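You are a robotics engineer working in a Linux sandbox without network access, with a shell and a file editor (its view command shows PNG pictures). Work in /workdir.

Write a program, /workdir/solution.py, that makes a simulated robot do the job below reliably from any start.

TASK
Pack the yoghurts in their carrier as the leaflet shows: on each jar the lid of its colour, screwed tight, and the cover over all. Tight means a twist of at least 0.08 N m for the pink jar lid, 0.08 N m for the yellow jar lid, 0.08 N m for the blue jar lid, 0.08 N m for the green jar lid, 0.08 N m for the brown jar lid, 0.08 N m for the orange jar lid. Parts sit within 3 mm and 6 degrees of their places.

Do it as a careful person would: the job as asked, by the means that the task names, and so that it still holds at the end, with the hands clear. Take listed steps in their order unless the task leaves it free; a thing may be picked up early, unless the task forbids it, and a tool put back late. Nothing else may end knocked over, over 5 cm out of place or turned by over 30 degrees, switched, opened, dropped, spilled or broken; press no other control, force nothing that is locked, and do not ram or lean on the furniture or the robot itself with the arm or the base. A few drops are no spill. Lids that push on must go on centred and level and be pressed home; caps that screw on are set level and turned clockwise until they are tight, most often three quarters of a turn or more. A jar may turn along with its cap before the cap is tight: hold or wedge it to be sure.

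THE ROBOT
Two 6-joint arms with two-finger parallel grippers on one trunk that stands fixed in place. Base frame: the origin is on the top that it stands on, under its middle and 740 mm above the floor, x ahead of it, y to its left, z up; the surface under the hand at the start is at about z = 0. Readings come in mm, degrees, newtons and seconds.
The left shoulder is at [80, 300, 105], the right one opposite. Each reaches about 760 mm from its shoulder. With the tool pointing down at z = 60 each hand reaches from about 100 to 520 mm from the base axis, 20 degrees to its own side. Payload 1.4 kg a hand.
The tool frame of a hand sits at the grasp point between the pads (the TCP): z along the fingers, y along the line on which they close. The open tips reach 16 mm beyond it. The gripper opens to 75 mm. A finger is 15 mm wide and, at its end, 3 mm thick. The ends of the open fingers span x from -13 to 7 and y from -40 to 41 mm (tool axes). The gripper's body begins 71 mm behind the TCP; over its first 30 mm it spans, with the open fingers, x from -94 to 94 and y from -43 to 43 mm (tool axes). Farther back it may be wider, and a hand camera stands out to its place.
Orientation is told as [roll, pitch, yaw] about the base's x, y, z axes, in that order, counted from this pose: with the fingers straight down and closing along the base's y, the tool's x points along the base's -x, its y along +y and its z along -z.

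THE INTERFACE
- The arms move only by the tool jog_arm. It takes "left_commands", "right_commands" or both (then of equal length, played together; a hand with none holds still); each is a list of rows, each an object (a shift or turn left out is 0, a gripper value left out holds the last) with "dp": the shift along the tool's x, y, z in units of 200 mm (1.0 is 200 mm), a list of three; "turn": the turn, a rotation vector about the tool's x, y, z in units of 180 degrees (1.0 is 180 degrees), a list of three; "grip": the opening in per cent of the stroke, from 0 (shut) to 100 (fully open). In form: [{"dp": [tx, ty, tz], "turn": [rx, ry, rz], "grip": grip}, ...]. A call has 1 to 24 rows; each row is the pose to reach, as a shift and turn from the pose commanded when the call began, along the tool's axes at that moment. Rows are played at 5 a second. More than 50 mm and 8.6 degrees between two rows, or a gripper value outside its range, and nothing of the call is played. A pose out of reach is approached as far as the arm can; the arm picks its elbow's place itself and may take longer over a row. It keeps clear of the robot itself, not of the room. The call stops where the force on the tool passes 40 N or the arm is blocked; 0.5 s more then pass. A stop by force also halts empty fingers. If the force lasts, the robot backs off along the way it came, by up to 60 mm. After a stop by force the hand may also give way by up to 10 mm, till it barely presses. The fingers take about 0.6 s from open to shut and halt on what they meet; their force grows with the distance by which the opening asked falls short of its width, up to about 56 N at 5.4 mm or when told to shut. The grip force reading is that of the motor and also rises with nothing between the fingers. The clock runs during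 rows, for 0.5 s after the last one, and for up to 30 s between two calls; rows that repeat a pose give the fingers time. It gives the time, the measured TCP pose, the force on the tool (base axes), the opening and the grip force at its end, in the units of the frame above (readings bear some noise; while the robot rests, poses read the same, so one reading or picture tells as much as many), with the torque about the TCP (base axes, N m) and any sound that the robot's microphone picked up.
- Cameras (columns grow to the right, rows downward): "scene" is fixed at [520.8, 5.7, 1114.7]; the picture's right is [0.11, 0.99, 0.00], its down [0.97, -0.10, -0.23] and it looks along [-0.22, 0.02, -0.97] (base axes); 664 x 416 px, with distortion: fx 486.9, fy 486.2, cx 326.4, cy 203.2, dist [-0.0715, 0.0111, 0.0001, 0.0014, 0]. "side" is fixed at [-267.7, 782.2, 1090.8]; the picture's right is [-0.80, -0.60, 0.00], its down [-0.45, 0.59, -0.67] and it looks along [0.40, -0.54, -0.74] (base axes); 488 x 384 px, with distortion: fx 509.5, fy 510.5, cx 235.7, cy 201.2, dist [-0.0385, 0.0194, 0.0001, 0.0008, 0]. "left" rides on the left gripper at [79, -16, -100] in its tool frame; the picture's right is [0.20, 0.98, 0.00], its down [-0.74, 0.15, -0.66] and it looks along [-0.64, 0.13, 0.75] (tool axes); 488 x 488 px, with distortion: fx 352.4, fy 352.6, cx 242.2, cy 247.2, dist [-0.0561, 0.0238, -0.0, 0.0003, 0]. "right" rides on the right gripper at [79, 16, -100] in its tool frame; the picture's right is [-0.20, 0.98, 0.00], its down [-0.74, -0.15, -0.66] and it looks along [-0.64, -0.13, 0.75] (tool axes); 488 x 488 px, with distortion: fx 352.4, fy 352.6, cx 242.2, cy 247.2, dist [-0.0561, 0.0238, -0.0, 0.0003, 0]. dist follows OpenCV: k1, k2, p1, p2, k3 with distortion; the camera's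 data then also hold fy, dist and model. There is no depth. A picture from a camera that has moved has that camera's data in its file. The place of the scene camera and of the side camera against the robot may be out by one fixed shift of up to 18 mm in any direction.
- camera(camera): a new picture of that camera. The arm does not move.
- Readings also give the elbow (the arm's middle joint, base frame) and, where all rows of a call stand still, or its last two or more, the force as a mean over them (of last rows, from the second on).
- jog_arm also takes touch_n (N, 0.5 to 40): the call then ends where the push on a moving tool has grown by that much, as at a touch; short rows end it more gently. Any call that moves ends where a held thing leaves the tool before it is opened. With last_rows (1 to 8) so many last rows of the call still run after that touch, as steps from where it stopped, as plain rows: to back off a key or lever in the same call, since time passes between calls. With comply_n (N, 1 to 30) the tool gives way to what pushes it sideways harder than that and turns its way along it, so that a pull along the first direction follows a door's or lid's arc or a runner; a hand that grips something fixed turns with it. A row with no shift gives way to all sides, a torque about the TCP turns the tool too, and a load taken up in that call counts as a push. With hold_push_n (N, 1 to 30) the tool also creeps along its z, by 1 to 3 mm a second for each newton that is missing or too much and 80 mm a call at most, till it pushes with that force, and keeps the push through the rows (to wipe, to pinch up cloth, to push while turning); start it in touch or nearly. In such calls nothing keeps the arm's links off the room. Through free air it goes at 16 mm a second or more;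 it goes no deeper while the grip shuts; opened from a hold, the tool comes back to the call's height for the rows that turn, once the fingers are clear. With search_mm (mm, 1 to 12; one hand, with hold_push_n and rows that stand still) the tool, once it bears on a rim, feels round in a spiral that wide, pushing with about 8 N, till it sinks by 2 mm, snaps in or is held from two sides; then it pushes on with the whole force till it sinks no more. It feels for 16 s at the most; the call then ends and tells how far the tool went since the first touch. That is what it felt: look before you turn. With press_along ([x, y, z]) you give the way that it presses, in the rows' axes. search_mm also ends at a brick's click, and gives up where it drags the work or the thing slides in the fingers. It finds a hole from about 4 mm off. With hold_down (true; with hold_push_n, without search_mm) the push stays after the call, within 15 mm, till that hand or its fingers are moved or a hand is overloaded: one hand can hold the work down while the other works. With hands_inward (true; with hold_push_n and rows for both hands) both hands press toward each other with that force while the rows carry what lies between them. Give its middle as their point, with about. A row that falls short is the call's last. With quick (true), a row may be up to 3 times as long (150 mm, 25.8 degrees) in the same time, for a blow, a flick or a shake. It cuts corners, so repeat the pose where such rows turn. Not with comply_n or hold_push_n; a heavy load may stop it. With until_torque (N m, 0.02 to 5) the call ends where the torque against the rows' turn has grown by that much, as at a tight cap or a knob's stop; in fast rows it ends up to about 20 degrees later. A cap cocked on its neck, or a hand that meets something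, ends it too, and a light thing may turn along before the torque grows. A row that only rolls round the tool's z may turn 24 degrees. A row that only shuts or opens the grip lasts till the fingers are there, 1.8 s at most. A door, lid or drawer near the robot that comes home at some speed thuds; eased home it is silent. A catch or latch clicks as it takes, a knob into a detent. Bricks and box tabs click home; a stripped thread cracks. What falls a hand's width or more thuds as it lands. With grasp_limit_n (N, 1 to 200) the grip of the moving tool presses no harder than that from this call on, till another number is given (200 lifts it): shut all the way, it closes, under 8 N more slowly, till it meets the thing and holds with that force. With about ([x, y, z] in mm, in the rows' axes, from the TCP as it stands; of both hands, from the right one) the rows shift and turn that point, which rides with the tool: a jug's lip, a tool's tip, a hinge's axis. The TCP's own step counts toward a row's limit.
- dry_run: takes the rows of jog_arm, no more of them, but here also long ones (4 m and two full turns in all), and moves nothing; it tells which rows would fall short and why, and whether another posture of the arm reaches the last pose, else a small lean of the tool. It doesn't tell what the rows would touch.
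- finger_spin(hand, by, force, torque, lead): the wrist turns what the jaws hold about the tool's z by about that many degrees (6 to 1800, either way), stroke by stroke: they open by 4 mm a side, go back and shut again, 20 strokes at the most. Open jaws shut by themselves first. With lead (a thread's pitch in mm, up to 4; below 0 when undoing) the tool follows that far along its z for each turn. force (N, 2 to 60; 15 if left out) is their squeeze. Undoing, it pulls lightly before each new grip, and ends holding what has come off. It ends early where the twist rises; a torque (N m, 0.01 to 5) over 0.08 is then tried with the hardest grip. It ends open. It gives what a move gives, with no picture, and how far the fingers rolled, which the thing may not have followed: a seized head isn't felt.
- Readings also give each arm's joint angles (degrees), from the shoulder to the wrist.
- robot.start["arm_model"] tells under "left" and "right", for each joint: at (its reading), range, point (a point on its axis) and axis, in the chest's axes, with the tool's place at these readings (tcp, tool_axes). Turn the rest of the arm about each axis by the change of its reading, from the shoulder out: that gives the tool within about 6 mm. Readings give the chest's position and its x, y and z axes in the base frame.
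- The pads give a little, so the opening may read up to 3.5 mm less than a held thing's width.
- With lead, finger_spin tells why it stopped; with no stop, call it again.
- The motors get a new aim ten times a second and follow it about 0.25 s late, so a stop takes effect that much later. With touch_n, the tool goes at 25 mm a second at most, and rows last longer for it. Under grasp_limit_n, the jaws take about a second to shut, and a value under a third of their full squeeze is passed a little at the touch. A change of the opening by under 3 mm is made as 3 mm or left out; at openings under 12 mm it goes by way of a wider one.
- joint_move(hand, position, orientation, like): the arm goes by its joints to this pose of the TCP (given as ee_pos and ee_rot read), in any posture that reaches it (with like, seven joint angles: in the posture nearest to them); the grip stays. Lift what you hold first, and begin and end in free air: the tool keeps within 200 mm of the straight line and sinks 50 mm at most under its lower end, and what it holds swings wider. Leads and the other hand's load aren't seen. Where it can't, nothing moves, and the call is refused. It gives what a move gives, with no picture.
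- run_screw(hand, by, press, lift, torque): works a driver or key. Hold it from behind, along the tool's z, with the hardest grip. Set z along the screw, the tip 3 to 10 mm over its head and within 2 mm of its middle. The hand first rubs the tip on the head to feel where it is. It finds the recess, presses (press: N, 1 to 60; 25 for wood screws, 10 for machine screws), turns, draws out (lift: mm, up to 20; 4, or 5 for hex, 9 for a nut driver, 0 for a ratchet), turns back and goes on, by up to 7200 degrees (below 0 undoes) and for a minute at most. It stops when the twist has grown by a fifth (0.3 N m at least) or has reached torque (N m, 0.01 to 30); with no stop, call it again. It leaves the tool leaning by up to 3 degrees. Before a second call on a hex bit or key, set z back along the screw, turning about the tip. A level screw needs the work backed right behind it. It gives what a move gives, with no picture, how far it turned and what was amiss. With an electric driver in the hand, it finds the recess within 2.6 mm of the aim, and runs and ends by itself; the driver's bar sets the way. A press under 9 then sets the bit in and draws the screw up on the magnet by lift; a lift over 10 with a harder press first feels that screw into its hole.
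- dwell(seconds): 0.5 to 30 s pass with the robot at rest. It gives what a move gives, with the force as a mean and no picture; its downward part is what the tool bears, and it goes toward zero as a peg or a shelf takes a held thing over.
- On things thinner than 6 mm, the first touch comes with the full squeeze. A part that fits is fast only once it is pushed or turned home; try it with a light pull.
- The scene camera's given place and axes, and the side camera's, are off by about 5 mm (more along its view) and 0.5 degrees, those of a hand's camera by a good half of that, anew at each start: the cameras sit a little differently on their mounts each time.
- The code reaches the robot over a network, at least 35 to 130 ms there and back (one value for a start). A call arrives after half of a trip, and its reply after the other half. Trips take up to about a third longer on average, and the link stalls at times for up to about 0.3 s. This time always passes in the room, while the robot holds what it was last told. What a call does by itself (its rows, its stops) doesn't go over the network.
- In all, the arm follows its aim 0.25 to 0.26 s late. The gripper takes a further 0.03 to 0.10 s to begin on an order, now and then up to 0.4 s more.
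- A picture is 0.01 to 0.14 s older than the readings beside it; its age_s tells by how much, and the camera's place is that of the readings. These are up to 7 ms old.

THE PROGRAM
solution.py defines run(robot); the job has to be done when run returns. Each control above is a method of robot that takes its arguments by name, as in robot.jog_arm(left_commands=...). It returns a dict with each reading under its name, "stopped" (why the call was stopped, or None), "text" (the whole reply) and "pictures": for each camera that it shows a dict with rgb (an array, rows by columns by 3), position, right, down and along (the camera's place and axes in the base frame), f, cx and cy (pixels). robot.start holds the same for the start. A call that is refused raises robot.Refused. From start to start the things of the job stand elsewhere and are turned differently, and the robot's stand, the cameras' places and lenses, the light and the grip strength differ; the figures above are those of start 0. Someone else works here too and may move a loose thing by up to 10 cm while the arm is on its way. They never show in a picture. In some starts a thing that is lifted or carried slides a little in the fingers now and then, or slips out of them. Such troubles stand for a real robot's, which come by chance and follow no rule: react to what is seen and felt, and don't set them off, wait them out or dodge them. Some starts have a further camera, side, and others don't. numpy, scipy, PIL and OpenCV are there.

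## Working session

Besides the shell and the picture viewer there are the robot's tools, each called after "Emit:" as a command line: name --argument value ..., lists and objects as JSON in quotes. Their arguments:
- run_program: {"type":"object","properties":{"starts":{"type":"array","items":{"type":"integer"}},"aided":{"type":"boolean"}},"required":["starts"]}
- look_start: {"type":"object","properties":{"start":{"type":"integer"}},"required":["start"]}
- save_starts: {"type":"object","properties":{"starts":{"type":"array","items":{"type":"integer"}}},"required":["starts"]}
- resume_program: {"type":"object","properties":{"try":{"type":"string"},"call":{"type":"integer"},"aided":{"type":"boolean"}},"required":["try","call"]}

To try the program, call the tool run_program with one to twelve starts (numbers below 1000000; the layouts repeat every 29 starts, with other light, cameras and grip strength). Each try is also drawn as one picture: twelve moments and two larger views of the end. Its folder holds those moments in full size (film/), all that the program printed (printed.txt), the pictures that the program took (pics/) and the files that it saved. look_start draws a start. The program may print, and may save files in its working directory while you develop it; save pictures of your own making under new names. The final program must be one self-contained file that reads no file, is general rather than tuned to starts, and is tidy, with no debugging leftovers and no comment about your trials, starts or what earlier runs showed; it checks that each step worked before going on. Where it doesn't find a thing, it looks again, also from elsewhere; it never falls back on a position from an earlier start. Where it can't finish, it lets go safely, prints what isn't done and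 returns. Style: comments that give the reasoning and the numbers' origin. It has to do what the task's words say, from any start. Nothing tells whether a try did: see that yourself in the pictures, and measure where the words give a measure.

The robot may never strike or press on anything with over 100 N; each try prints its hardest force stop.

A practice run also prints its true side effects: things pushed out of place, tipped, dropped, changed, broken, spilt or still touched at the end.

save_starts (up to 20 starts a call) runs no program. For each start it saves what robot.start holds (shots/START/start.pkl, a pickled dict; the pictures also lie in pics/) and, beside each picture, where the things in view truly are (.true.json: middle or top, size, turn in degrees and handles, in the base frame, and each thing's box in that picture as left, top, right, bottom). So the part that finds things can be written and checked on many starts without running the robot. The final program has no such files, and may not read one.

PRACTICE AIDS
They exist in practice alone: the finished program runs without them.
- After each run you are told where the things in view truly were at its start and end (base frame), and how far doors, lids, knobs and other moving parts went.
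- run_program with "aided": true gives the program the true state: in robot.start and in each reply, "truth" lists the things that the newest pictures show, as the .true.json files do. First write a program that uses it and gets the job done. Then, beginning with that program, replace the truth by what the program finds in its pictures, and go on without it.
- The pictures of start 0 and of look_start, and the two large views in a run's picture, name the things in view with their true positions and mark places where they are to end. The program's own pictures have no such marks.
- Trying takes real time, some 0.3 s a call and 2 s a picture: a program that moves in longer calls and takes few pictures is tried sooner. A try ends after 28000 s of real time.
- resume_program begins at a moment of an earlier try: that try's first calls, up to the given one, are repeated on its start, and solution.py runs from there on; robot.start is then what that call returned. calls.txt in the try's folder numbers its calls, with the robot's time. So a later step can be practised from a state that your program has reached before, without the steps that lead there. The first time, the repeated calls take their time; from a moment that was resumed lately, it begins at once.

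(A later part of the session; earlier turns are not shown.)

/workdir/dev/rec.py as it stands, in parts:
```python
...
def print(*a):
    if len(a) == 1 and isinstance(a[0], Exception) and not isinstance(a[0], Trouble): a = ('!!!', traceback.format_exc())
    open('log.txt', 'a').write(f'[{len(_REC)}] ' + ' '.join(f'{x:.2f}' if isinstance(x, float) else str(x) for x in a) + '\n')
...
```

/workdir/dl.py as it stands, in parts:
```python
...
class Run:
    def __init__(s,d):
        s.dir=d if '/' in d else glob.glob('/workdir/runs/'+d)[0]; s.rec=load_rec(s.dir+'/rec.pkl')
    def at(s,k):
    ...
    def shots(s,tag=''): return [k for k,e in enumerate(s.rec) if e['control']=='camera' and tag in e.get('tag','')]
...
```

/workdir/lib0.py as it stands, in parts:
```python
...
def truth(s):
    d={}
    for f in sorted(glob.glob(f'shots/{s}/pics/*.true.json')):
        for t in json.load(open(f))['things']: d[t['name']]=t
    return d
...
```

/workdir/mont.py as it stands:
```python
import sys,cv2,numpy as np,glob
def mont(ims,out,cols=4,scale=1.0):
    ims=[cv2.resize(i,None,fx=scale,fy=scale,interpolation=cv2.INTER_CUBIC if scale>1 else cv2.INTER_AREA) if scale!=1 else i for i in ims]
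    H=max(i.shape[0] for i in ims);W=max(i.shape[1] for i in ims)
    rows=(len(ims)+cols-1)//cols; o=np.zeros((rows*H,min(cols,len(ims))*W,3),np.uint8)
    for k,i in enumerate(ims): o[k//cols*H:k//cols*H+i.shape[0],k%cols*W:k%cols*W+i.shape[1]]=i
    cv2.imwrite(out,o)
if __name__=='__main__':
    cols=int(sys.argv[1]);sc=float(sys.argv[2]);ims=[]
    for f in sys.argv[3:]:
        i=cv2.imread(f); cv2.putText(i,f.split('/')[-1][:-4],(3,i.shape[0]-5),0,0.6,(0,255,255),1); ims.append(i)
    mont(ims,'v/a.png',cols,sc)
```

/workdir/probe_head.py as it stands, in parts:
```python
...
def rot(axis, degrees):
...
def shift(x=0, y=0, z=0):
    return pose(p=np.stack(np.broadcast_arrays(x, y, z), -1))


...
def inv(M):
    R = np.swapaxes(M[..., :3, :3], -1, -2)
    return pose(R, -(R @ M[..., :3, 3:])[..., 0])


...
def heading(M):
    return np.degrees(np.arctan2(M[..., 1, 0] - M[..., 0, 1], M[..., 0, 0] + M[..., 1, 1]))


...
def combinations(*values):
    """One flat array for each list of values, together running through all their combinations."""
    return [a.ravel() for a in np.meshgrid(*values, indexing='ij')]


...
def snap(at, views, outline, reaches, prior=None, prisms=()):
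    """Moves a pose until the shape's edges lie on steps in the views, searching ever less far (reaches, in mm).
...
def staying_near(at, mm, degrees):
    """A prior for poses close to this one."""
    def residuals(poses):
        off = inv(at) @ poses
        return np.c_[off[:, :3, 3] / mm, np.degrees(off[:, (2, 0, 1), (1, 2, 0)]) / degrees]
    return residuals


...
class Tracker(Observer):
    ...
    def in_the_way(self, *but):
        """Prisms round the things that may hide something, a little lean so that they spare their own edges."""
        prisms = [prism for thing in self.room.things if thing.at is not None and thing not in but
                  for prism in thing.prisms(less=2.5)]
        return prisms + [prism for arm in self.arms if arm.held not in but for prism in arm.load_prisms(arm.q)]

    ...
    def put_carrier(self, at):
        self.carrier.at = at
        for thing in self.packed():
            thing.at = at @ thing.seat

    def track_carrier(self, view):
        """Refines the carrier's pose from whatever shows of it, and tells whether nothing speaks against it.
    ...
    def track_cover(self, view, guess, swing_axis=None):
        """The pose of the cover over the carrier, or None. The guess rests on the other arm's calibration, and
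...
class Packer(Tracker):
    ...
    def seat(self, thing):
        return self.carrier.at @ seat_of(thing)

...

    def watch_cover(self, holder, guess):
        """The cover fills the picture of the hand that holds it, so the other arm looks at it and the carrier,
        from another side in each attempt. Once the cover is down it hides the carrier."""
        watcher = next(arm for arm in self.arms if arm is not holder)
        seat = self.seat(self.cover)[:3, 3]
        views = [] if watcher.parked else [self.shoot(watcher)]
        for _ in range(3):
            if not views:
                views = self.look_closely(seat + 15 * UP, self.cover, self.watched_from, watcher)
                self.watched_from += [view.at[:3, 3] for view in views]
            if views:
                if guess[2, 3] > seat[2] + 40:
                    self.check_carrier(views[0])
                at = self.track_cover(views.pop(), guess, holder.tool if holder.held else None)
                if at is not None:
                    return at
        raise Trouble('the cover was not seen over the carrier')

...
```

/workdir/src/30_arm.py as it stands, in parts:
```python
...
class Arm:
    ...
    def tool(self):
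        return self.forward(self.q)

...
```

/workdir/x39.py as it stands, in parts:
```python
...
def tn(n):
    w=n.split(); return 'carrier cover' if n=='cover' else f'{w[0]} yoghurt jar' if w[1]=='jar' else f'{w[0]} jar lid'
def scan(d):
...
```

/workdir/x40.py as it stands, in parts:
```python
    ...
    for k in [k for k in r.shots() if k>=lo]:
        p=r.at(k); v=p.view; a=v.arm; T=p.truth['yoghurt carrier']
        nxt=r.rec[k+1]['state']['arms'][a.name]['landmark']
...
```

```bash
cd /workdir && cat > x41.py <<'EOF'
from dl import *
def rel(p,at):
    T,C=p.truth['carrier cover'],p.truth['yoghurt carrier']
    y=C['yaw']+180*round((heading(p.carrier.at)-C['yaw'])/180)
    return ((inv(p.carrier.at)@at)[:3,3]-(np.array(T['centre'])-C['centre'])@rot(2,y)).round(1)
for d in sorted(glob.glob('/workdir/runs/'+sys.argv[1])):
    r=Run(d)
    for k in r.shots('watch_cover'):
        p=r.at(k); v=p.view; a=v.arm; h=[x for x in p.arms if x.held]
        if not h or 'carrier cover' not in p.truth or 'yoghurt carrier' not in p.truth: continue
        h=h[0]; guess=h.tool@h.grip
        if guess[2,3]<p.seat(p.cover)[2,3]+40: continue
        lm=a.landmark; pr=p.in_the_way(p.carrier); p.put_carrier(lm)
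        at,sup=snap(lm,[v],p.laden_outline,(7,5,3,2,2),staying_near(lm,1.5,.5),p.in_the_way(p.carrier))
        p.track_carrier(v); c=p.track_cover(v,guess,h.tool)
        s=f'{d[-4:]} {k} sup {sup[0].round()} err {None if c is None else rel(p,c)}'
        p.put_carrier(lm); pr=p.in_the_way(p.carrier); fits=[]
        for x,y in zip(*combinations((0,-7,7),(0,-7,7))):
            st=lm@shift(x,y); b,su=snap(st,[v],p.laden_outline,(5,3,2,2),staying_near(st,3,.5),pr); fits.append((3*su[0,0]-su[0,1],su[0],b))
        _,su,b=max(fits,key=lambda f:f[0]); p.put_carrier(b)
        print(s,'| multi',su.round(),None if c is None else rel(p,c),(b-lm)[:3,3].round(1),flush=True)
EOF
SRC=src_035 python3 x41.py '035_start4[56]*'
```

```text
t452 688 sup [135. 172.] err [ 0.9  2.5 -3.2] | multi [138. 170.] [ 1.9  3.5 -4.4] [-3.6 -0.6  0.5]
t452 693 sup [ 88. 138.] err [-1.3  2.7 -2. ] | multi [ 95. 127.] [ 2.2  4.8 -4.6] [-3.6 -2.   1.9]
t452 697 sup [ 94. 138.] err [-1.9  2.2 -1.6] | multi [ 98. 128.] [ 1.7  4.5 -4.5] [-3.5 -2.   2.2]
t457 750 sup [ 65. 136.] err [-2.6  3.8 -0.7] | multi [ 71. 142.] [ 1.3  1.8 -3.6] [ 0.2 -7.3  1.6]
t457 755 sup [28. 89.] err [-8.  -3.  -4.9] | multi [ 66. 105.] [ 0.1 -1.3 -1.9] [ 1.1 -7.8 -2.9]
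t457 762 sup [ 7. 38.] err [-4.1 -0.7 -1.3] | multi [27. 45.] [ 1.4  1.7 -3.1] [ 1.9 -5.9  1.8]
t457 772 sup [75. 87.] err [ 0.2 -1.2 -1.4] | multi [73. 85.] [ 0.  -1.7 -1.8] [-0.2  0.7  0.9]
t457 777 sup [71. 81.] err [ 0.4 -0.8 -0.9] | multi [69. 82.] [ 0.2 -1.7 -1.8] [-0.8  0.3  1.4]
t458 683 sup [103. 168.] err [ 1.   0.3 -1.4] | multi [100. 168.] [ 1.2  0.  -1.1] [-0.2  0.9  0.1]
t458 687 sup [ 73. 126.] err [ 1.3  0.6 -1.8] | multi [ 75. 126.] [ 1.5 -0.  -1.2] [-0.6  1.3 -0.9]
t462 813 sup [25. 73.] err [7.7 3.9 3.4] | multi [15. 18.] [ 0.4 -1.3  3. ] [6.2 6.5 0.1]
t462 820 sup [ 39. 122.] err [2.6 1.4 5.5] | multi [ 68. 112.] [ 1.3 -2.1 -0. ] [0.9 3.6 5.5]
t462 827 sup [ 4. 36.] err [-1.1 12.4  5.8] | multi [12. 23.] [-2.6  4.2  3.9] [-0.3  8.3  1.8]
t462 832 sup [ 6. 40.] err [-1.2 12.   5.5] | multi [ 2. 12.] [-8.3  5.6  5.7] [ 5.7  7.6 -0.5]
t462 845 sup [ 24. 130.] err [0.1 7.5 5.2] | multi [19. 28.] [-1.3  0.3  4.6] [0.1 7.3 0.5]
t462 850 sup [12. 71.] err [0.4 7.1 5.9] | multi [15. 18.] [-0.8  0.1  5.7] [-0.   7.1  0.1]
t462 863 sup [ 35. 126.] err [ 1.9  4.9 -1.5] | multi [28. 68.] [ 1.5 -0.4 -1.1] [-0.5  5.4 -0.4]
t462 868 sup [57. 90.] err [ 1.3  0.6 -3.9] | multi [36. 51.] [ 1.7 -1.  -1.7] [-0.5  5.4 -0.5]
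t462 872 sup [ 63. 102.] err [ 0.2  0.8 -3.4] | multi [ 65. 100.] [ 0.4  0.1 -2.6] [0.1 3.1 0.2]
t462 876 sup [62. 95.] err [ 0.4  0.4 -3.7] | multi [62. 93.] [ 0.6 -0.1 -3.1] [-0.1  2.2 -0.3]
```

```bash
cd /workdir && md5sum solution.py sol_033.py && ls && wc -l src/*.py && diff -rq src src_035; ls runs | tail -8
```

```text
83aebf78eb599484c22c782ac6b269d8  solution.py
83aebf78eb599484c22c782ac6b269d8  sol_033.py
__pycache__
a1.py
a10.py
a11.py
a12.py
a13.py
a14.py
a15.py
a16.py
a17.py
a18.py
a19.py
a2.py
a20.py
a21.py
a22.py
a23.py
a24.py
a3.py
a4.py
a5.py
a6.py
a7.py
a8.py
a9.py
b1.py
b10.py
b11.py
b12.py
b13.py
b14.py
b15.py
b16.py
b17.py
b18.py
b19.py
b2.py
b20.py
b21.py
b22.py
b23.py
b24.py
b25.py
b26.py
b27.py
b28.py
b29.py
b3.py
b30.py
b31.py
b32.py
b33.py
b34.py
b35.py
b36.py
b37.py
b4.py
b5.py
b6.py
b7.py
b8.py
b9.py
boards.pkl
build.sh
c1.py
c10.py
c11.py
c12.py
c2.py
c3.py
c4.py
c5.py
c6.py
c7.py
c8.py
c9.py
cal.pkl
col.pkl
cov.pkl
cov2.pkl
dev
dl.py
dryrows.pkl
e1.py
e2.py
e3.py
e4.py
e5.py
e6.py
e7.py
e8.py
ed.py
exp
h2.pkl
held13.pkl
heldset.py
hl.py
jars.pkl
jl.py
lib0.py
m200.png
m201.png
m202.png
m203.png
m204.png
m205.png
m206.png
m207.png
m208.png
m209.png
m210.png
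m211.png
m212.png
m213.png
m214.png
m215.png
m216.png
m217.png
m218.png
m219.png
m220.png
m221.png
m222.png
m223.png
m224.png
m225.png
m226.png
m227.png
m228.png
m229.png
m230.png
m231.png
m232.png
m233.png
m234.png
m235.png
m236.png
m237.png
m238.png
m239.png
m240.png
m241.png
m242.png
m243.png
m244.png
m245.png
m246.png
m247.png
m248.png
m249.png
m250.png
m251.png
m252.png
m253.png
m254.png
m255.png
m256.png
m257.png
m258.png
m259.png
m260.png
m261.png
m262.png
m263.png
mkcov.py
mkh2.py
mkheld.py
mkjars.py
mkposes.py
mkresume.py
mkroutes.py
mktop.py
mock.py
mock_new.txt
mock_old.txt
mont.py
mos
mos.py
o1.txt
o2.txt
pics
pl.py
poses.pkl
probe_head.py
routes.pkl
runs
shots
sol_033.py
solution.py
src
src_026
src_032
src_033
src_035
src_v1
src_v2
start0
t1.py
t10.py
t11.py
t12.py
t13.py
t14.py
t15.py
t16.py
t2.py
t3.py
t4.py
t5.py
t6.py
t6b.py
t7.py
t8.py
t9.py
tl.py
top0.pkl
top1.pkl
v
w1.py
w2.py
x1.py
x10.py
x11.py
x12.py
x13.py
x14.py
x15.py
x16.py
x17.py
x18.py
x19.py
x2.py
x20.py
x21.py
x22.py
x23.py
x24.py
x25.py
x26.py
x27.py
x28.py
x29.py
x3.py
x30.py
x31.py
x32.py
x33.py
x34.py
x35.py
x36.py
x37.py
x38.py
x39.py
x4.py
x40.py
x41.py
x5.py
x6.py
x7.py
x8.py
x9.py
    12 src/00_head.py
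   133 src/10_geometry.py
   314 src/20_room.py
   248 src/30_arm.py
   299 src/40_view.py
   145 src/45_carrier.py
   297 src/50_pots.py
   153 src/55_table.py
   256 src/60_plan.py
   172 src/70_look.py
   296 src/75_track.py
   440 src/80_pack.py
  2765 total
Files src/30_arm.py and src_035/30_arm.py differ
035_start452
035_start457
035_start458
035_start462
036_start457
037_start457
038_start457
039_start457
```

```bash
cd /workdir && cat src/80_pack.py
```

```text
# ---------------------------------------------------------------- doing the job

RIM = {'jar': 30., 'lid': 10.5, 'cover': 10.}   # how high over its seat each kind stands if it misses the opening
ENTRY = {'jar': 18., 'lid': 0., 'cover': -4.}   # the height first aimed at: the soft arm then pushes with 5 N at most
STUCK = {'jar': 25., 'lid': 7.5, 'cover': 4.}   # a lid that has gone over the neck rests on the thread, at 4.5
STALL = .15                                     # N m; a stroke stops when the torque has grown by this much
FIRM = .17                                      # N m; the 0.08 that the task asks for, plus the wrist's own friction
THREAD = 455.                                   # as measured, a lid gets tight after so many degrees
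POCKET_PLAY = 4.5                               # and its jar then turns along by so many, until the pocket stops it
STROKE = np.arange(3.75, 180, 7.5)              # the turns of a stroke's rows; the first step also takes up the lag
EMPTY = 6.                                      # fingers closer than this hold nothing


def thread_height(lid):
    return max(1 - lid.turned / THREAD, 0) * (LID_LOOSE - LID_TIGHT)


def succeeds(step, *arguments):
    """A fit to a useless picture can also fail in the arithmetic, and that is a setback like any other."""
    try:
        step(*arguments)
    except (Trouble, ArithmeticError, LookupError, ValueError, cv2.error) as trouble:
        print(trouble)
        return False
    return True


class Packer(Tracker):
    """Brings each thing to its seat, looking before every step and checking after it."""

    def seat(self, thing):
        return self.carrier.at @ seat_of(thing)

    def height(self, arm):
        """How high over its seat the held thing is."""
        return (inv(self.seat(arm.held)) @ arm.tool @ arm.grip)[2, 3]

    def is_seated(self, thing, at):
        """A jar that is not home is off by a centimetre or more, and one on its head shows its band that much too
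        low. If the cover is not home, a corner of it stands that much too high."""
        off = inv(self.seat(thing)) @ at
        if thing is self.cover:
            return norm(off[:2, 3]) < 7 and off[2, 3] + abs(off[2, :2]) @ COVER_HALF[:2] < 6
        return norm(off[:2, 3]) < 8 and abs(off[2, 3]) < 6 and tilt(off) < 8

    def check_surroundings(self, place):
        for thing in self.room.things:
            if thing.doubted and thing.at is not None and min(p.distance(place) for p in thing.prisms()) < 170:
                raise Trouble(f'the {thing.name} is not where it was')

    def check_carrier(self, view):
        if not self.track_carrier(view):
            self.carrier.doubt()
        if self.carrier.doubted:
            raise Trouble('the carrier is not where it was')

    def holder(self, thing):
        return next((arm for arm in self.arms if arm.held is thing), None)

    def check_hold(self, arm, squarely=True):
        """A thing that was taken askew, or has slid to its neck, can still be carried and set down."""
        thing = arm.held
        if arm.width < EMPTY:
            raise Trouble(f'the {thing.name} is not in the hand')
        if not arm.holds_squarely and squarely:
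            raise Trouble(f'the {thing.name} is not held squarely')
        if arm.holds_squarely and thing.askew(arm.grip) > 4:
            arm.grip = thing.squared(arm.grip)

    def release(self, arm, opening):
        thing, at = arm.held, arm.tool @ arm.grip
        arm.set_opening(opening)
        arm.held, thing.at = None, at

    def shut(self, arm, thing):
        grip = inv(arm.tool) @ thing.at
        arm.set_opening(0, grasp_limit_n=GRASPS[thing.kind].force)
        arm.held, arm.grip, thing.at = thing, shift(y=-grip[1, 3]) @ grip, None         # shutting has centred it
        if not arm.holds_squarely and (thing.askew(grip) < 5 or arm.width < 44):
            self.release(arm, opening_for(thing, grip))
            thing.doubted = thing.seat is None
            raise Trouble(f'the fingers did not shut on the {thing.name} as they should')
        self.check_hold(arm, False)

    def grasp(self, arm, thing, grasp):
        """Takes the hand from the standoff to its grasp and shuts it there. The last look may have shown that there
        is less room than was planned for, and then the grasp gives way a little."""
        aside, back, pitch = changes = combinations((0, -3, 3), (0, 2), (0, -5, 5))
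        tools = thing.at @ grasp @ shift(0, aside, -back) @ turn(1, pitch)
        costs = way_costs(self.room, arm, thing, tools, BACKING_OUT[:2], opening_for(thing, inv(grasp)))
        if np.isinf(costs.min()):
            raise Trouble(f'the way to the {thing.name} is not free')
        arm.steer(tools[np.argmin(costs + 1.2 * np.count_nonzero(changes, 0))])
        self.shut(arm, thing)

    def take(self, arm, thing, grasp, views):
        self.travel(arm, arm.solve(thing.at @ grasp @ shift(z=-STANDOFF)), opening_for(thing, inv(grasp)))
        for leeway in 10, 5:
            before, views = thing.at, views + [self.shoot(arm)]
            if not self.track(thing, views) or norm((thing.at - before)[:3, 3]) > leeway:
                thing.doubt()
            if thing.kind == 'jar':
                thing.at = self.weigh_mouth(thing, thing.at, views[-1:])
                thing.doubted |= tilt(inv(before) @ thing.at) > 90
            self.check_surroundings(before[:3, 3])
            arm.steer(thing.at @ grasp @ shift(z=-30), 4)
        self.grasp(arm, thing, grasp)
        if thing is self.cover:
            arm.nudge(z=50, step=8)
        else:
            arm.nudge(z=12, step=6)
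            arm.straight(arm.forward(arm.q_aim) @ shift(z=12 - STANDOFF))
        view = self.look_at_load(arm)
        if view and thing.kind == 'jar':
            arm.grip = inv(view.tool) @ self.weigh_mouth(thing, view.tool @ arm.grip, [view])

    def look_at_load(self, arm):
        """Gives the view, if it shows the held lid or jar well."""
        self.check_hold(arm, False)
        view = None if arm.has_cover else self.shoot(arm)
        return view if view and self.track_held(view) else None

    def let_go(self, arm, opening):
        """Eases the strain in the soft arm first, or the hand would jump as it opens."""
        arm.held.doubts = 0
        arm.straight(arm.tool)
        self.release(arm, opening)
        arm.straight(arm.tool @ shift(z=-STANDOFF))

    def set_down(self, arm, at):
        thing = arm.held
        self.travel(arm, arm.solve(shift(z=8) @ at @ inv(arm.grip) @ shift(z=10 - STANDOFF)))
        self.look_at_load(arm)
        self.check_surroundings(at[:3, 3])
        arm.steer(shift(z=14) @ at @ inv(arm.grip))
        arm.nudge(z=-24 if thing.kind == 'jar' else -20, step=5)        # a jar's weight has to leave the arm too
        self.let_go(arm, opening_for(thing, arm.grip))
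        thing.at = at

    def watch_cover(self, holder, guess):
        """The cover fills the picture of the hand that holds it, so the other arm looks at it and the carrier,
        from another side in each attempt. Once the cover is down it hides the carrier."""
        watcher = next(arm for arm in self.arms if arm is not holder)
        seat = self.seat(self.cover)[:3, 3]
        views = [] if watcher.parked else [self.shoot(watcher)]
        for _ in range(3):
            if not views:
                views = self.look_closely(seat + 15 * UP, self.cover, self.watched_from, watcher)
                self.watched_from += [view.at[:3, 3] for view in views]
            if views:
                if guess[2, 3] > seat[2] + 40:
                    self.check_carrier(views[0])
                at = self.track_cover(views.pop(), guess, holder.tool if holder.held else None)
                if at is not None:
                    return at
        raise Trouble('the cover was not seen over the carrier')

    def look_at_work(self, arm):
        """One picture shows both the held thing and the carrier, so that the errors of the arm that takes it cancel."""
        self.check_hold(arm)
        if arm.has_cover:
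            arm.grip = inv(arm.tool) @ self.watch_cover(arm, arm.tool @ arm.grip)
        else:
            view = self.shoot(arm)
            self.track_held(view)
            self.check_carrier(view)

    def over_seat(self, arm, turned, height):
        """The tool's pose when it holds its thing so high over the seat, and turned so far against it."""
        return self.seat(arm.held) @ shift(z=height) @ turn(2, turned) @ inv(arm.grip)

    def approach(self, arm, turned):
        """Brings the held thing over its seat, with a look at the carrier from a safe height first."""
        hover = HOVER[arm.held.kind]
        lookouts = raised(arm.solve(self.over_seat(arm, turned, hover)), np.arange(2, 24, 2))
        good = (altitude(arm, lookouts, arm.load()) > SAFE_HEIGHT + 4) & (arm.slack(lookouts) > 0)
        self.travel(arm, lookouts[np.argmax(good)])
        self.look_at_work(arm)
        self.move(arm, arm.solve(self.over_seat(arm, turned, hover)))
        self.line_up(arm, turned, hover)

    def line_up(self, arm, turned, height):
        """What is left after this is small enough to be put right on the way down."""
        for _ in range(3):
            arm.settle(self.over_seat(arm, turned, height))
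            self.look_at_work(arm)
            off = untwist(inv(self.over_seat(arm, turned, height) @ arm.grip) @ arm.tool @ arm.grip)
            if norm(off[:2]) < 3 and norm(off[3:]) < 2:
                return

    def sink(self, arm, turned, height):
        arm.glide([self.over_seat(arm, turned, z) for z in np.linspace(self.height(arm), height, 4)])

    def feel_round(self, arm):
        """Rubs the thing round on the rim. The circles are wide, as friction keeps it some 5 mm behind its aim."""
        share = np.arange(1, 49) / 48
        radius, way = 10 * np.sin(np.pi * share), 4 * 2 * np.pi * share
        middle = pose(p=(arm.tool @ arm.grip)[:3, 3])
        moves = shift(radius * np.cos(way), radius * np.sin(way)) @ turn(2, .25 * radius * np.sin(2.5 * way))
        q = arm.solve(middle @ moves @ inv(middle) @ arm.forward(arm.q_aim))
        if np.isfinite(q).all():
            arm.follow_rows(arm.clamp(q))

    def insert(self, arm, turned):
        thing = arm.held
        self.sink(arm, turned, ENTRY[thing.kind])
        if self.height(arm) > STUCK[thing.kind]:
            self.feel_round(arm)
        if self.height(arm) > STUCK[thing.kind] and not arm.has_cover:
            raise Trouble(f'the {thing.name} stands on the rim')

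    def seat_jar(self, arm, turned):
        """A jar that is more than half way in can't go astray, and is let go even if the grip holds it a bit askew."""
        jar = arm.held
        self.insert(arm, turned)
        arm.nudge(z=-self.height(arm) - 6, step=5)
        if self.height(arm) > 12:               # it may have slid down in the fingers
            self.look_at_work(arm)
        if self.height(arm) > 12:
            raise Trouble(f'the {jar.name} sticks in its pocket')
        self.let_go(arm, 62)
        view = self.shoot(arm)
        self.track_carrier(view)
        jar.at = self.seat(jar) @ turn(2, turned)
        if refit(jar, jar.at, [view], staying_near(jar.at, 1.5, 1), self.in_the_way(jar), (3, 2, 1))[1] < .4:
            jar.doubted = True
            raise Trouble(f'the {jar.name} is not seen in its pocket')
        jar.seat = seat_of(jar)

    def seat_cover(self, arm, turned):
        self.insert(arm, turned)
        self.look_at_work(arm)
        if not self.is_seated(self.cover, arm.tool @ arm.grip):
            self.feel_round(arm)
            self.look_at_work(arm)
        if not self.is_seated(self.cover, arm.tool @ arm.grip):
            raise Trouble('the cover is not down on the carrier')
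        self.let_go(arm, FULL_OPENING)
        self.cover.at = self.watch_cover(arm, self.cover.at)
        if not self.is_seated(self.cover, self.cover.at):
            raise Trouble('the cover did not stay down')
        self.cover.seat = seat_of(self.cover)

    def arc(self, arm, lid, start, angles):
        """Joint angles that take the tool from a pose clockwise round a lid's axis, as far as there is room."""
        seat = self.seat(lid)
        tools = seat @ turn(2, -angles) @ inv(seat) @ start
        q = arm.solve(tools)
        gap = self.room.clearance(arm, q, GRASPS['lid'].opening, ignore=[lid, self.jars[lid.colour]])
        return q[np.cumprod((gap > 0) & (arm.slack(arm.solve(tools @ shift(z=-STANDOFF))) > -1)) > 0]

    def stroke(self, arm):
        """The rows of a clockwise stroke. It aims 3 mm low, to push lightly and to follow the lid down its thread."""
        seat = self.seat(arm.held)
        start = inv(seat) @ arm.tool
        start[:3, 3] -= (*(start @ arm.grip)[:2, 3], 3)
        return self.arc(arm, arm.held, seat @ start, STROKE)

    def swing_back(self, arm):
        """Opens the fingers, goes back round the lid and takes it again."""
        lid, grasp = arm.held, inv(arm.grip)
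        middle = inv(self.seat(lid)) @ arm.tool @ arm.grip
        expected = thread_height(lid)
        lid.at = self.seat(lid) @ shift(z=np.clip(middle[2, 3], expected - 2, expected + 2)) @ turn(2, heading(middle))
        q = self.arc(arm, lid, lid.at @ grasp, -STROKE[STROKE < 60 + max(THREAD - lid.turned, 0)])
        arm.held = None
        arm.set_opening(GRASPS['lid'].opening)
        if len(q) < 4:
            raise Trouble(f'there is no room to turn the {lid.name}')
        lid.at = lid.at @ turn(2, STROKE[len(q) - 1])
        arm.follow_rows(q)
        arm.steer(lid.at @ grasp, 2.5)
        self.shut(arm, lid)

    def tighten(self, arm):
        """Turns the lid until it resists firmly at the end of two strokes in a row. The wrist's friction can feign a
        stop, so only short strokes that run to their end count. They can't harm the thread, as the pads slip at about
        0.25 N m. A lid that resists well before the thread's end has to do so again in a fresh grip."""
        lid, firm, stopped = arm.held, 0, None
        for _ in range(30):
            short = stopped or firm
            if len(self.stroke(arm)) < (2 if short else 4) or firm == 2:
                self.swing_back(arm)
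            q, before = self.stroke(arm), arm.tool
            if len(q) < 2:
                break
            stopped = arm.play(q[[0, 1, 1]]) if short else arm.play(q, until_torque=STALL)
            lid.turned += wrap(-heading(arm.tool @ inv(before)) - 90, 360) + 90
            self.check_hold(arm)
            firm = firm + 1 if not stopped and arm.reading('wrist_torque')[2] > FIRM else 0
            if firm > (1 if lid.turned > THREAD - 30 else 3):
                lid.tight, seat = True, self.seat(lid)
                arm.straight(seat @ turn(2, POCKET_PLAY) @ inv(seat) @ arm.tool)        # squares the jar again
                return self.let_go(arm, GRASPS['lid'].opening)
            if lid.turned > 2 * THREAD:
                lid.seat, lid.turned = None, 0.
                raise Trouble(f'the {lid.name} does not catch on its thread')
        raise Trouble(f'the {lid.name} does not get tight')

    def seat_lid(self, arm, turned):
        self.insert(arm, turned)
        arm.held.seat = seat_of(arm.held)
        self.tighten(arm)

    def regrip_lid(self, lid):
        """Takes a lid that is on its jar in the way that allows the longest stroke."""
        options, grasps = [], GRASPS['lid']
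        for arm in self.arms:
            costs = way_costs(self.room, arm, lid, variants(lid, self.seat(lid)[None], grasps.poses)[0], BACKING_OUT,
                              grasps.opening)
            costs += grasps.costs[:, None] + 4 * crowding(stroke_steps(costs), 12) + arm.parked
            grasp, turned = np.unravel_index(np.argmin(costs), costs.shape)
            options.append((costs.min(), arm, variants(lid, pose()[None], grasps.poses)[0, grasp, turned]))
        _, arm, grasp = min(options, key=lambda option: option[0])
        self.travel(arm, arm.solve(self.seat(lid) @ grasp @ shift(z=-STANDOFF)), grasps.opening)
        self.check_carrier(self.shoot(arm))
        lid.at = self.seat(lid) @ shift(z=thread_height(lid))
        self.grasp(arm, lid, grasp)
        return arm

    def fetch(self, plan):
        """Takes a thing from where it lies, after a look by the arm that is to take it and from another side."""
        thing = plan.thing
        arm, grasp = plan.pick() or (None, None)
        camera = [] if arm is None else [(thing.at @ grasp @ shift(z=-STANDOFF) @ told_eye(arm.side))[:3, 3]]
        views = self.locate(thing, arm, camera)
        choice = plan.pick()
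        if choice is not None:
            thing.tried.append((choice[0], thing.at @ choice[1]))
            self.take(choice[0], thing, choice[1], views)
            thing.tried.clear()
        return choice and choice[0]

    def deliver(self, arm, plan, may_pack):
        thing, (packs, at) = arm.held, plan.place(arm, may_pack and arm.holds_squarely)
        if at is None:
            raise Trouble(f'there is no place for the {thing.name}')
        if not packs:
            return self.set_down(arm, at)
        turned = heading(inv(self.seat(thing)) @ at)
        self.approach(arm, turned)
        {'jar': self.seat_jar, 'lid': self.seat_lid, 'cover': self.seat_cover}[thing.kind](arm, turned)

    def make_room(self, thing, setbacks):
        """Sets aside a loose thing without which this one could be taken."""
        loose = [other for other in self.room.things if other not in (thing, self.carrier) and other.seat is None
                 and other.at is not None and norm((other.at - thing.at)[:3, 3]) < 260]
        for other in sorted(loose, key=lambda other: norm((other.at - thing.at)[:3, 3])):
            at, other.at = other.at, None
            helps = Plan(self.room, thing, self.seat(thing)).pick()
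            other.at = at
            plan = Plan(self.room, other, None, setbacks, thing.at[:3, 3])
            if helps and plan.pick() and self.fetch(plan):
                return self.deliver(self.holder(other), plan, False)
        raise Trouble(f'there is no way to take the {thing.name}')

    def empty_hands(self, setbacks, but=None):
        for arm in self.arms:
            if arm.held not in (None, but):
                self.deliver(arm, Plan(self.room, arm.held, None, setbacks), False)

    def back_off(self, arm):
        """After trouble the hand rises. It first lets go of a lid that is on its thread, which would take the jar
        along, and opens if it has lost its load."""
        thing = arm.held
        if thing and thing.seat is not None:
            self.release(arm, GRASPS[thing.kind].opening)
        elif thing:
            arm.set_opening(0, grasp_limit_n=GRASPS[thing.kind].force)
            if arm.width < EMPTY:
                self.release(arm, 40)
                thing.at[2, 3], thing.doubted, thing.evidence = min(thing.at[2, 3], 60), True, 0.
        start, shares = arm.tool, np.array([.3, .6, 1])
        if altitude(arm, arm.q, arm.load()) < SAFE_HEIGHT:
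            for up, back in ([(68, 0)] if arm.has_cover else []) + (
                    [(40, 0), (25, 20), (0, 40)] if arm.held else [(0, 45), (20, 25), (30, 0)]):
                q = arm.solve(shift(z=up * shares) @ start @ shift(z=-back * shares))
                if (arm.slack(q) > 0).all():
                    return arm.play(arm.rows_along([arm.q_aim, arm.solve(start), *q], 12))

    def persist(self, step, done, attempts):
        """Repeats a step, which is told the number of setbacks so far, until something is done."""
        setbacks = 0
        for _ in range(attempts):
            if not done() and not succeeds(step, setbacks):
                setbacks += 1
                for arm in self.arms:
                    succeeds(self.back_off, arm)

    def advance(self, thing, setbacks):
        """Does whatever comes next on a thing's way into the carrier."""
        self.review()
        self.empty_hands(setbacks, but=thing)
        if thing.seat is not None:
            return self.tighten(self.regrip_lid(thing))
        arm = self.holder(thing)
        if not arm and thing.at is None:
            self.locate(thing)
        if not arm and thing.kind != 'lid' and self.is_seated(thing, thing.at):
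            thing.seat = seat_of(thing)
            return
        plan = Plan(self.room, thing, self.seat(thing), setbacks)
        thing.misses = thing.misses + 1 if arm else 0
        arm = arm or self.fetch(plan)
        if not arm:
            return self.make_room(thing, setbacks)
        self.deliver(arm, plan, thing.misses < (6 if arm.has_cover else 3))        # then a fresh grip may help

    def pack(self, thing):
        thing.losses = 0
        self.persist(lambda setbacks: self.advance(thing, setbacks), lambda: thing.done or thing.losses > 1, 14)
        self.carrier.doubts = 0

    def pack_all(self):
        """In the leaflet's order: the jars, their lids, the cover. What fails gets a second chance before the next
        stage, as it may be easier once its neighbours are gone."""
        for stage in self.jars, self.lids:
            for thing in 2 * list(stage.values()):
                if not thing.done and (stage is self.jars or self.jars[thing.colour].done):
                    self.pack(thing)
        if all(lid.done for lid in self.lids.values()):
            self.pack(self.cover)

    def finish(self):
        """Leaves the hands empty and out of the way."""
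        self.persist(self.empty_hands, lambda: len(self.free_arms()) == len(self.arms), 6)
        for arm in self.free_arms():
            self.persist(lambda _: self.park(arm), lambda: arm.parked, 3)


def run(robot):
    packer = Packer(robot)
    packer.persist(lambda _: packer.survey(), lambda: packer.room.board is not None, 2)
    if packer.room.board is not None:
        packer.pack_all()
    packer.finish()
    undone = [thing.name for thing in (*packer.jars.values(), *packer.lids.values(), packer.cover) if not thing.done]
    print('Not done: ' + ', '.join(undone) if undone else 'All is packed.')
```

```bash
cd /workdir && cat src/75_track.py
```

```text
# ---------------------------------------------------------------- knowing where the things are

class Tracker(Observer):
    """Finds the things, and checks in every picture that they are still where they were."""

    def in_the_way(self, *but):
        """Prisms round the things that may hide something, a little lean so that they spare their own edges."""
        prisms = [prism for thing in self.room.things if thing.at is not None and thing not in but
                  for prism in thing.prisms(less=2.5)]
        return prisms + [prism for arm in self.arms if arm.held not in but for prism in arm.load_prisms(arm.q)]

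    def survey(self):
        self.wake()
        views = self.calibrate_on_carrier()
        for view in self.sweep(self.table_cells(), earlier=list(views)):
            views.append(view)
            self.note_carrier(view, search=False)
        self.recalibrate(views)
        self.sightings.clear()
        self.room.board = see_board(views)
        self.room.leaflets, self.room.right_edge = see_leaflets(views, self.room.board), see_right_edge(views)
        self.find([thing for thing in self.room.things if thing.at is None], views)

    def resting(self, thing, at):
        """A prior for a thing that seems to stand flat, or None. Only on the board's rim is a slight tilt real."""
        floor, to_rim = (value[0] for value in self.room.floor_under(at[None, :3, 3]))
        height = floor + {'jar': JAR_HALF[2], 'lid': LID_HALF, 'cover': COVER_HALF[2]}[thing.kind]
        if tilt(at) > (14 if to_rim > 36 else 8) or at[2, 3] > height + 14:
            return None
        spread = 2.5 if to_rim > 6 else 12
        return lambda poses: np.c_[np.degrees(poses[:, :2, 2]), (poses[:, 2, 3] - height) / spread]

    def track(self, thing, views):
        """Updates a loose thing's pose, if the last of these views shows it about where it was."""
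        prisms = self.in_the_way(thing)
        at, share = refit(thing, thing.at, views, self.resting(thing, thing.at), prisms)
        if share > .45:
            thing.at, thing.doubted = thing.alike(at, thing.at), False
        return share > .45

    def packed(self):
        return [thing for thing in self.room.things if thing.seat is not None]

    def laden_outline(self, at, view):
        """What is packed hides some of the carrier's edges, but has edges of its own."""
        parts = [edges for thing in self.packed() for edges in moved_edges(outline_of(thing), at, thing.seat, view)]
        for edges in parts:
            edges.weight *= .5
        return carrier_outline(at, view) + parts

    def put_carrier(self, at):
        self.carrier.at = at
        for thing in self.packed():
            thing.at = at @ thing.seat

    def track_carrier(self, view):
        """Refines the carrier's pose from whatever shows of it, and tells whether nothing speaks against it.

        From one posture to the next an arm finds it within 1.5 mm and half a degree of the same place."""
        arm = view.arm
        self.put_carrier(arm.landmark)
        at, support = snap(arm.landmark, [view], self.laden_outline, (7, 5, 3, 2, 2),
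                           staying_near(arm.landmark, 1.5, .5), self.in_the_way(self.carrier))
        on_steps, seen = support[0]
        if on_steps < .45 * (seen - 15):
            return False
        self.put_carrier(at)
        arm.landmark = arm.landmark @ twist(untwist(inv(arm.landmark) @ at) * on_steps / (on_steps + 100))
        return True

    def search_carrier(self, view):
        """Looks for the carrier anywhere in a view, and tells whether it is there."""
        others = self.in_the_way(self.carrier, *self.packed())
        at = see_carrier(view, view.arm.landmark, True, outline=self.laden_outline, prisms=lambda at: others + [
            prism for thing in self.packed() for prism in thing.prisms(at @ thing.seat, 2.5)])
        if at is None:
            return False
        moved = untwist(inv(view.arm.landmark) @ at)
        if norm(moved[:2]) > 3 or abs(moved[5]) > 1:
            for arm in self.arms:
                arm.landmark = arm.landmark @ shift(*moved[:2]) @ turn(2, moved[5])
        self.put_carrier(view.arm.landmark)
        return True

    def track_held(self, view):
        """Updates the pose of the held lid or jar in the hand, where it may have slid or swung between the pads."""
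        arm, thing = view.arm, view.arm.held
        across, play = (thing.side_held(arm.grip), 1.5) if arm.holds_squarely else (arm.grip[1, :3], 8)

        def colour_at(grips, loops):
            return np.array(loops[thing.kind].overlap(loop_pose(thing, view.tool @ grips), view, thing.colour))

        def size(grips):
            return (norm(arm.grip[:3, 3] - view.eye[:3, 3]) / norm(grips[..., :3, 3] - view.eye[:3, 3])) ** 2

        def fit(grip, reaches):
            def between_pads(poses):
                now = inv(view.tool) @ poses
                return np.c_[now[:, 1, 3] / 1.5, np.degrees(now[:, 1, :3] - across) / play,
                             (now[:, :3, 3] - grip[:3, 3]) / 5, np.degrees(now[:, :3, 2] - grip[:3, 2]) / 5]

            at, share = refit(thing, view.tool @ grip, [view], between_pads, reaches=reaches, held=True)
            grip = inv(view.tool) @ at
            shown, coloured = colour_at(grip, SIDES)
            return share * coloured / (shown + 30) * min(size(grip), 1), grip

        worth, grip = fit(arm.grip, (3, 2, 1.5, 1, 1))
        if worth < .65:
            slips = np.array(combinations(*[np.arange(-21, 22, 3)] * 2, np.arange(-40, 41, 8)))
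            grips = shift(slips[0], 0, slips[1]) @ pose(p=arm.grip[:3, 3]) @ turn(1, slips[2]) @ pose(arm.grip[:3, :3])
            gain = size(grips) * ([-.5, 1] @ (colour_at(grips, SIDES) + colour_at(grips, LOOPS)))
            gain -= [1, 1, .25] @ slips ** 2 / 12
            worth += .03
            for count in range(24):
                best = np.argmax(gain)
                gain[[1, 1, .2] @ (slips - slips[:, [best]]) ** 2 < 50] = -np.inf
                worth, grip = max((worth, grip), fit(grips[best], (4, 3, 2, 1, 1)), key=lambda fit: fit[0])
                if worth > .72 - count / 200:
                    break
        if norm(untwist(inv(grip) @ arm.grip)[:5]) > 3:         # the prior has held it back
            worth, grip = max((worth - .05, grip), fit(grip, (3, 2, 1, 1)), key=lambda fit: fit[0])
        if worth > .5:
            arm.grip = thing.alike(grip, arm.grip)
        return worth > .5

    def track_cover(self, view, guess, swing_axis=None):
        """The pose of the cover over the carrier, or None. The guess rests on the other arm's calibration, and
        the cover may have swung between that arm's pads."""
        def fit(start):
            at, support = snap(start, [view], hovering_outline(self.carrier.at), (10, 7, 4, 2.5, 1.5, 1.5),
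                               staying_near(start, 4, 1.5), self.in_the_way(self.cover))
            return support[0, 0] / (support[0, 1] + 6), at

        share, at = fit(guess)
        if share < .65 and swing_axis is not None:
            swings = swing_axis @ shift(*combinations((-10, 0, 10), [0], (0, 7))) @ turn(1, np.c_[[-12, -6, 0, 6, 12]])
            fits = [fit(start) for start in (swings @ inv(swing_axis) @ guess).reshape(-1, 4, 4)]
            share, at = max([(share + .05, at)] + fits, key=lambda fit: fit[0])
        return at if share > .45 else None

    def notice(self, view):
        """Doubts the things that should show plainly in this view and don't."""
        for thing in self.room.things if self.room.board is not None else ():
            if thing.at is None or thing.seat is not None or thing.doubted or thing.doubts > 1:
                continue
            if norm(thing.at[:3, 3] - view.at[:3, 3]) > 400:
                continue
            prisms = self.in_the_way(thing)
            if thing.kind in LOOPS:
                at, loop = loop_pose(thing, thing.at), LOOPS[thing.kind]
                shown, coloured = loop.overlap(at, view, thing.colour)
                plain = shown > 450 and not hidden(view, carry(at, loop.ring[::4]), prisms).any()
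                gone = plain and coloured < .2 * shown
            else:
                outline = cover_outline if thing is self.cover else carrier_outline
                on_steps, seen = snap(thing.at, [view], outline, (5, 3, 1.5), level_prior(2), prisms)[1][0]
                gone = seen > (50 if thing is self.cover else 120) and on_steps < .4 * seen
            if gone:
                thing.doubt()

    def look_closely(self, place, thing, unlike=(), arm=None):
        """A view of a thing at a place, from a side unlike the given camera positions, by this arm if it can."""
        large = thing.kind not in LOOPS
        points = sunflower(12) * 125 + np.outer(np.resize([-45, 45], 12), UP) if large else sunflower(12) * 42
        points = place + np.r_[np.zeros((1, 3)), points]
        axis = UP if thing.at is None else thing.at[:3, 2]
        options = []
        for candidate in self.free_arms():
            q, cost = self.viewpoints(candidate, [place], (260, 310, 360) if large else (180, 215, 250, 300, 360))
            if len(q):
                shows, way = self.in_sight(candidate, q, points, [thing])
                cost += 10 * (1 - shows.mean(1)) + (norm(way[:, 0]) / (260 if large else 170)) ** 2
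                cost += 4 * crowding(np.sin(np.radians(angle_between(way[:, 0], axis))), .7)
                cost += sum(3 * crowding(angle_between(way[:, 0], camera - place), 45) for camera in unlike)
                options.append((candidate, q, cost + (norm(q - candidate.q) / 200) ** 2 + 2 * (candidate is not arm)))
        for option in sorted(options, key=lambda option: option[2].min()):
            view = self.look_from(*option)
            if view:
                return [view]
        return []

    def look_twice(self, place, thing, arm=None):
        views = self.look_closely(place, thing, arm=arm)
        return views + self.look_closely(place, thing, [view.at[:3, 3] for view in views], arm)

    def weigh_mouth(self, jar, at, views):
        """The pose with the mouth at the end that the looks so far speak for. A close look can outweigh them all."""
        jar.evidence = min(jar.evidence + mouth_up(jar.colour, loop_pose(jar, at), views), .18)
        at, jar.evidence = at if jar.evidence >= 0 else upended(at), abs(jar.evidence)
        return at

    def accept(self, thing, worth, at, views):
        if worth <= .35:
            return False
        if thing is not self.cover:
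            views = best_views(views, at[:3, 3], thing.colour)
        if thing.kind == 'jar':
            along = 0 if thing.at is None else thing.at[:3, 2] @ at[:3, 2]
            if abs(along) < .85:
                thing.evidence = .06 * (tilt(at) < 65)
            at = self.weigh_mouth(thing, upended(at) if along <= -.85 else at, views)
        thing.at = at
        self.track(thing, views)
        thing.doubted = worth < .5
        return True

    def identify(self, things, views):
        """Finds these things in the views. Places that have a missing colour but no clear shape get a closer look."""
        if self.cover in things:
            self.accept(self.cover, *see_cover(views, self.room, self.carrier.at), views[-1:])
        unclear = []
        for colour in POCKETS:
            pair = self.lids[colour], self.jars[colour]

            def missing():
                return [thing for thing in pair if thing in things and thing.at is None]

            def known():
                return [thing for thing in pair if thing.at is not None]

            for place in colour_places(views, colour, self.room, known) if missing() else ():
                worth, at, thing = max(((*find_pot(thing, place, views), thing) for thing in missing()),
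                                       key=lambda fit: fit[0])
                if not self.accept(thing, worth, at, views):
                    unclear.append((place, pair))
                if not missing():
                    break
        for place, pair in unclear:
            missing = [thing for thing in pair if thing in things and thing.at is None]
            close = self.look_twice(place, missing[0]) if missing else []
            known = [thing for thing in pair if thing.at is not None]
            for place in colour_places(close, pair[0].colour, self.room, lambda: known):
                worth, at, thing = max(((*find_pot(thing, place, close), thing) for thing in missing),
                                       key=lambda fit: fit[0])
                if self.accept(thing, worth, at, close):
                    break

    def find(self, things, views=(), near=None):
        """Looks for things: in the given views, near a place, and then all over the table, twice."""
        for thing in things:
            thing.at, thing.doubted = None, False
        cells = self.table_cells()
        areas = [cells, cells] if near is None else [cells[norm((cells - near)[:, :2]) < 150], cells, cells]
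        views = list(views)
        while True:
            if views:
                self.identify([thing for thing in things if thing.at is None], views)
            if not areas or all(thing.at is not None for thing in things):
                return
            views = list(self.sweep(areas.pop(0), 2.))

    def find_carrier_again(self):
        tried, self.carrier.doubted = [], False
        for way in 0, 0, 100, 100, 100:
            place = self.carrier.at[:3, 3] + way * rot(2, 120 * len(tried))[:, 0]
            for view in self.look_closely(place, self.carrier, tried):
                if self.search_carrier(view):
                    return
                tried.append(view.at[:3, 3])
        raise Trouble('the carrier was not found again')

    def locate(self, thing, arm=None, unlike=()):
        """Makes sure of a loose thing's pose by looking at it anew, and gives the views that show it."""
        for _ in range(2):
            if thing.at is None:
                self.find([thing])
            if thing.at is None:
                break
            before = thing.at
            views = self.look_closely(before[:3, 3], thing, unlike, arm)
            sure = views and not thing.doubted and (thing.kind != 'jar' or tilt(before) < 30)
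            if sure and self.track(thing, views) and norm(untwist(inv(before) @ thing.at)) < 9:
                return views
            views += self.look_closely(before[:3, 3], thing, [view.at[:3, 3] for view in views], arm)
            if views:
                fit = fit_cover(before, views) if thing is self.cover else find_pot(thing, before[:3, 3], views)
                if self.accept(thing, *fit, views):
                    thing.doubted = False
                    thing.doubts *= norm((thing.at - before)[:3, 3]) < 15
                    return views
            self.find([thing], views, before[:3, 3])
            if thing.at is not None and norm((thing.at - before)[:3, 3]) < 10:          # it is just hard to see
                thing.doubted = False
                return views
        thing.losses += 1
        raise Trouble(f'the {thing.name} was not found')

    def review(self):
        """Looks after the things that are in doubt."""
        for thing in self.room.things:
            if thing.doubted and thing is self.carrier:
                self.find_carrier_again()
            elif thing.doubted and thing.at is not None:
                self.locate(thing)
```

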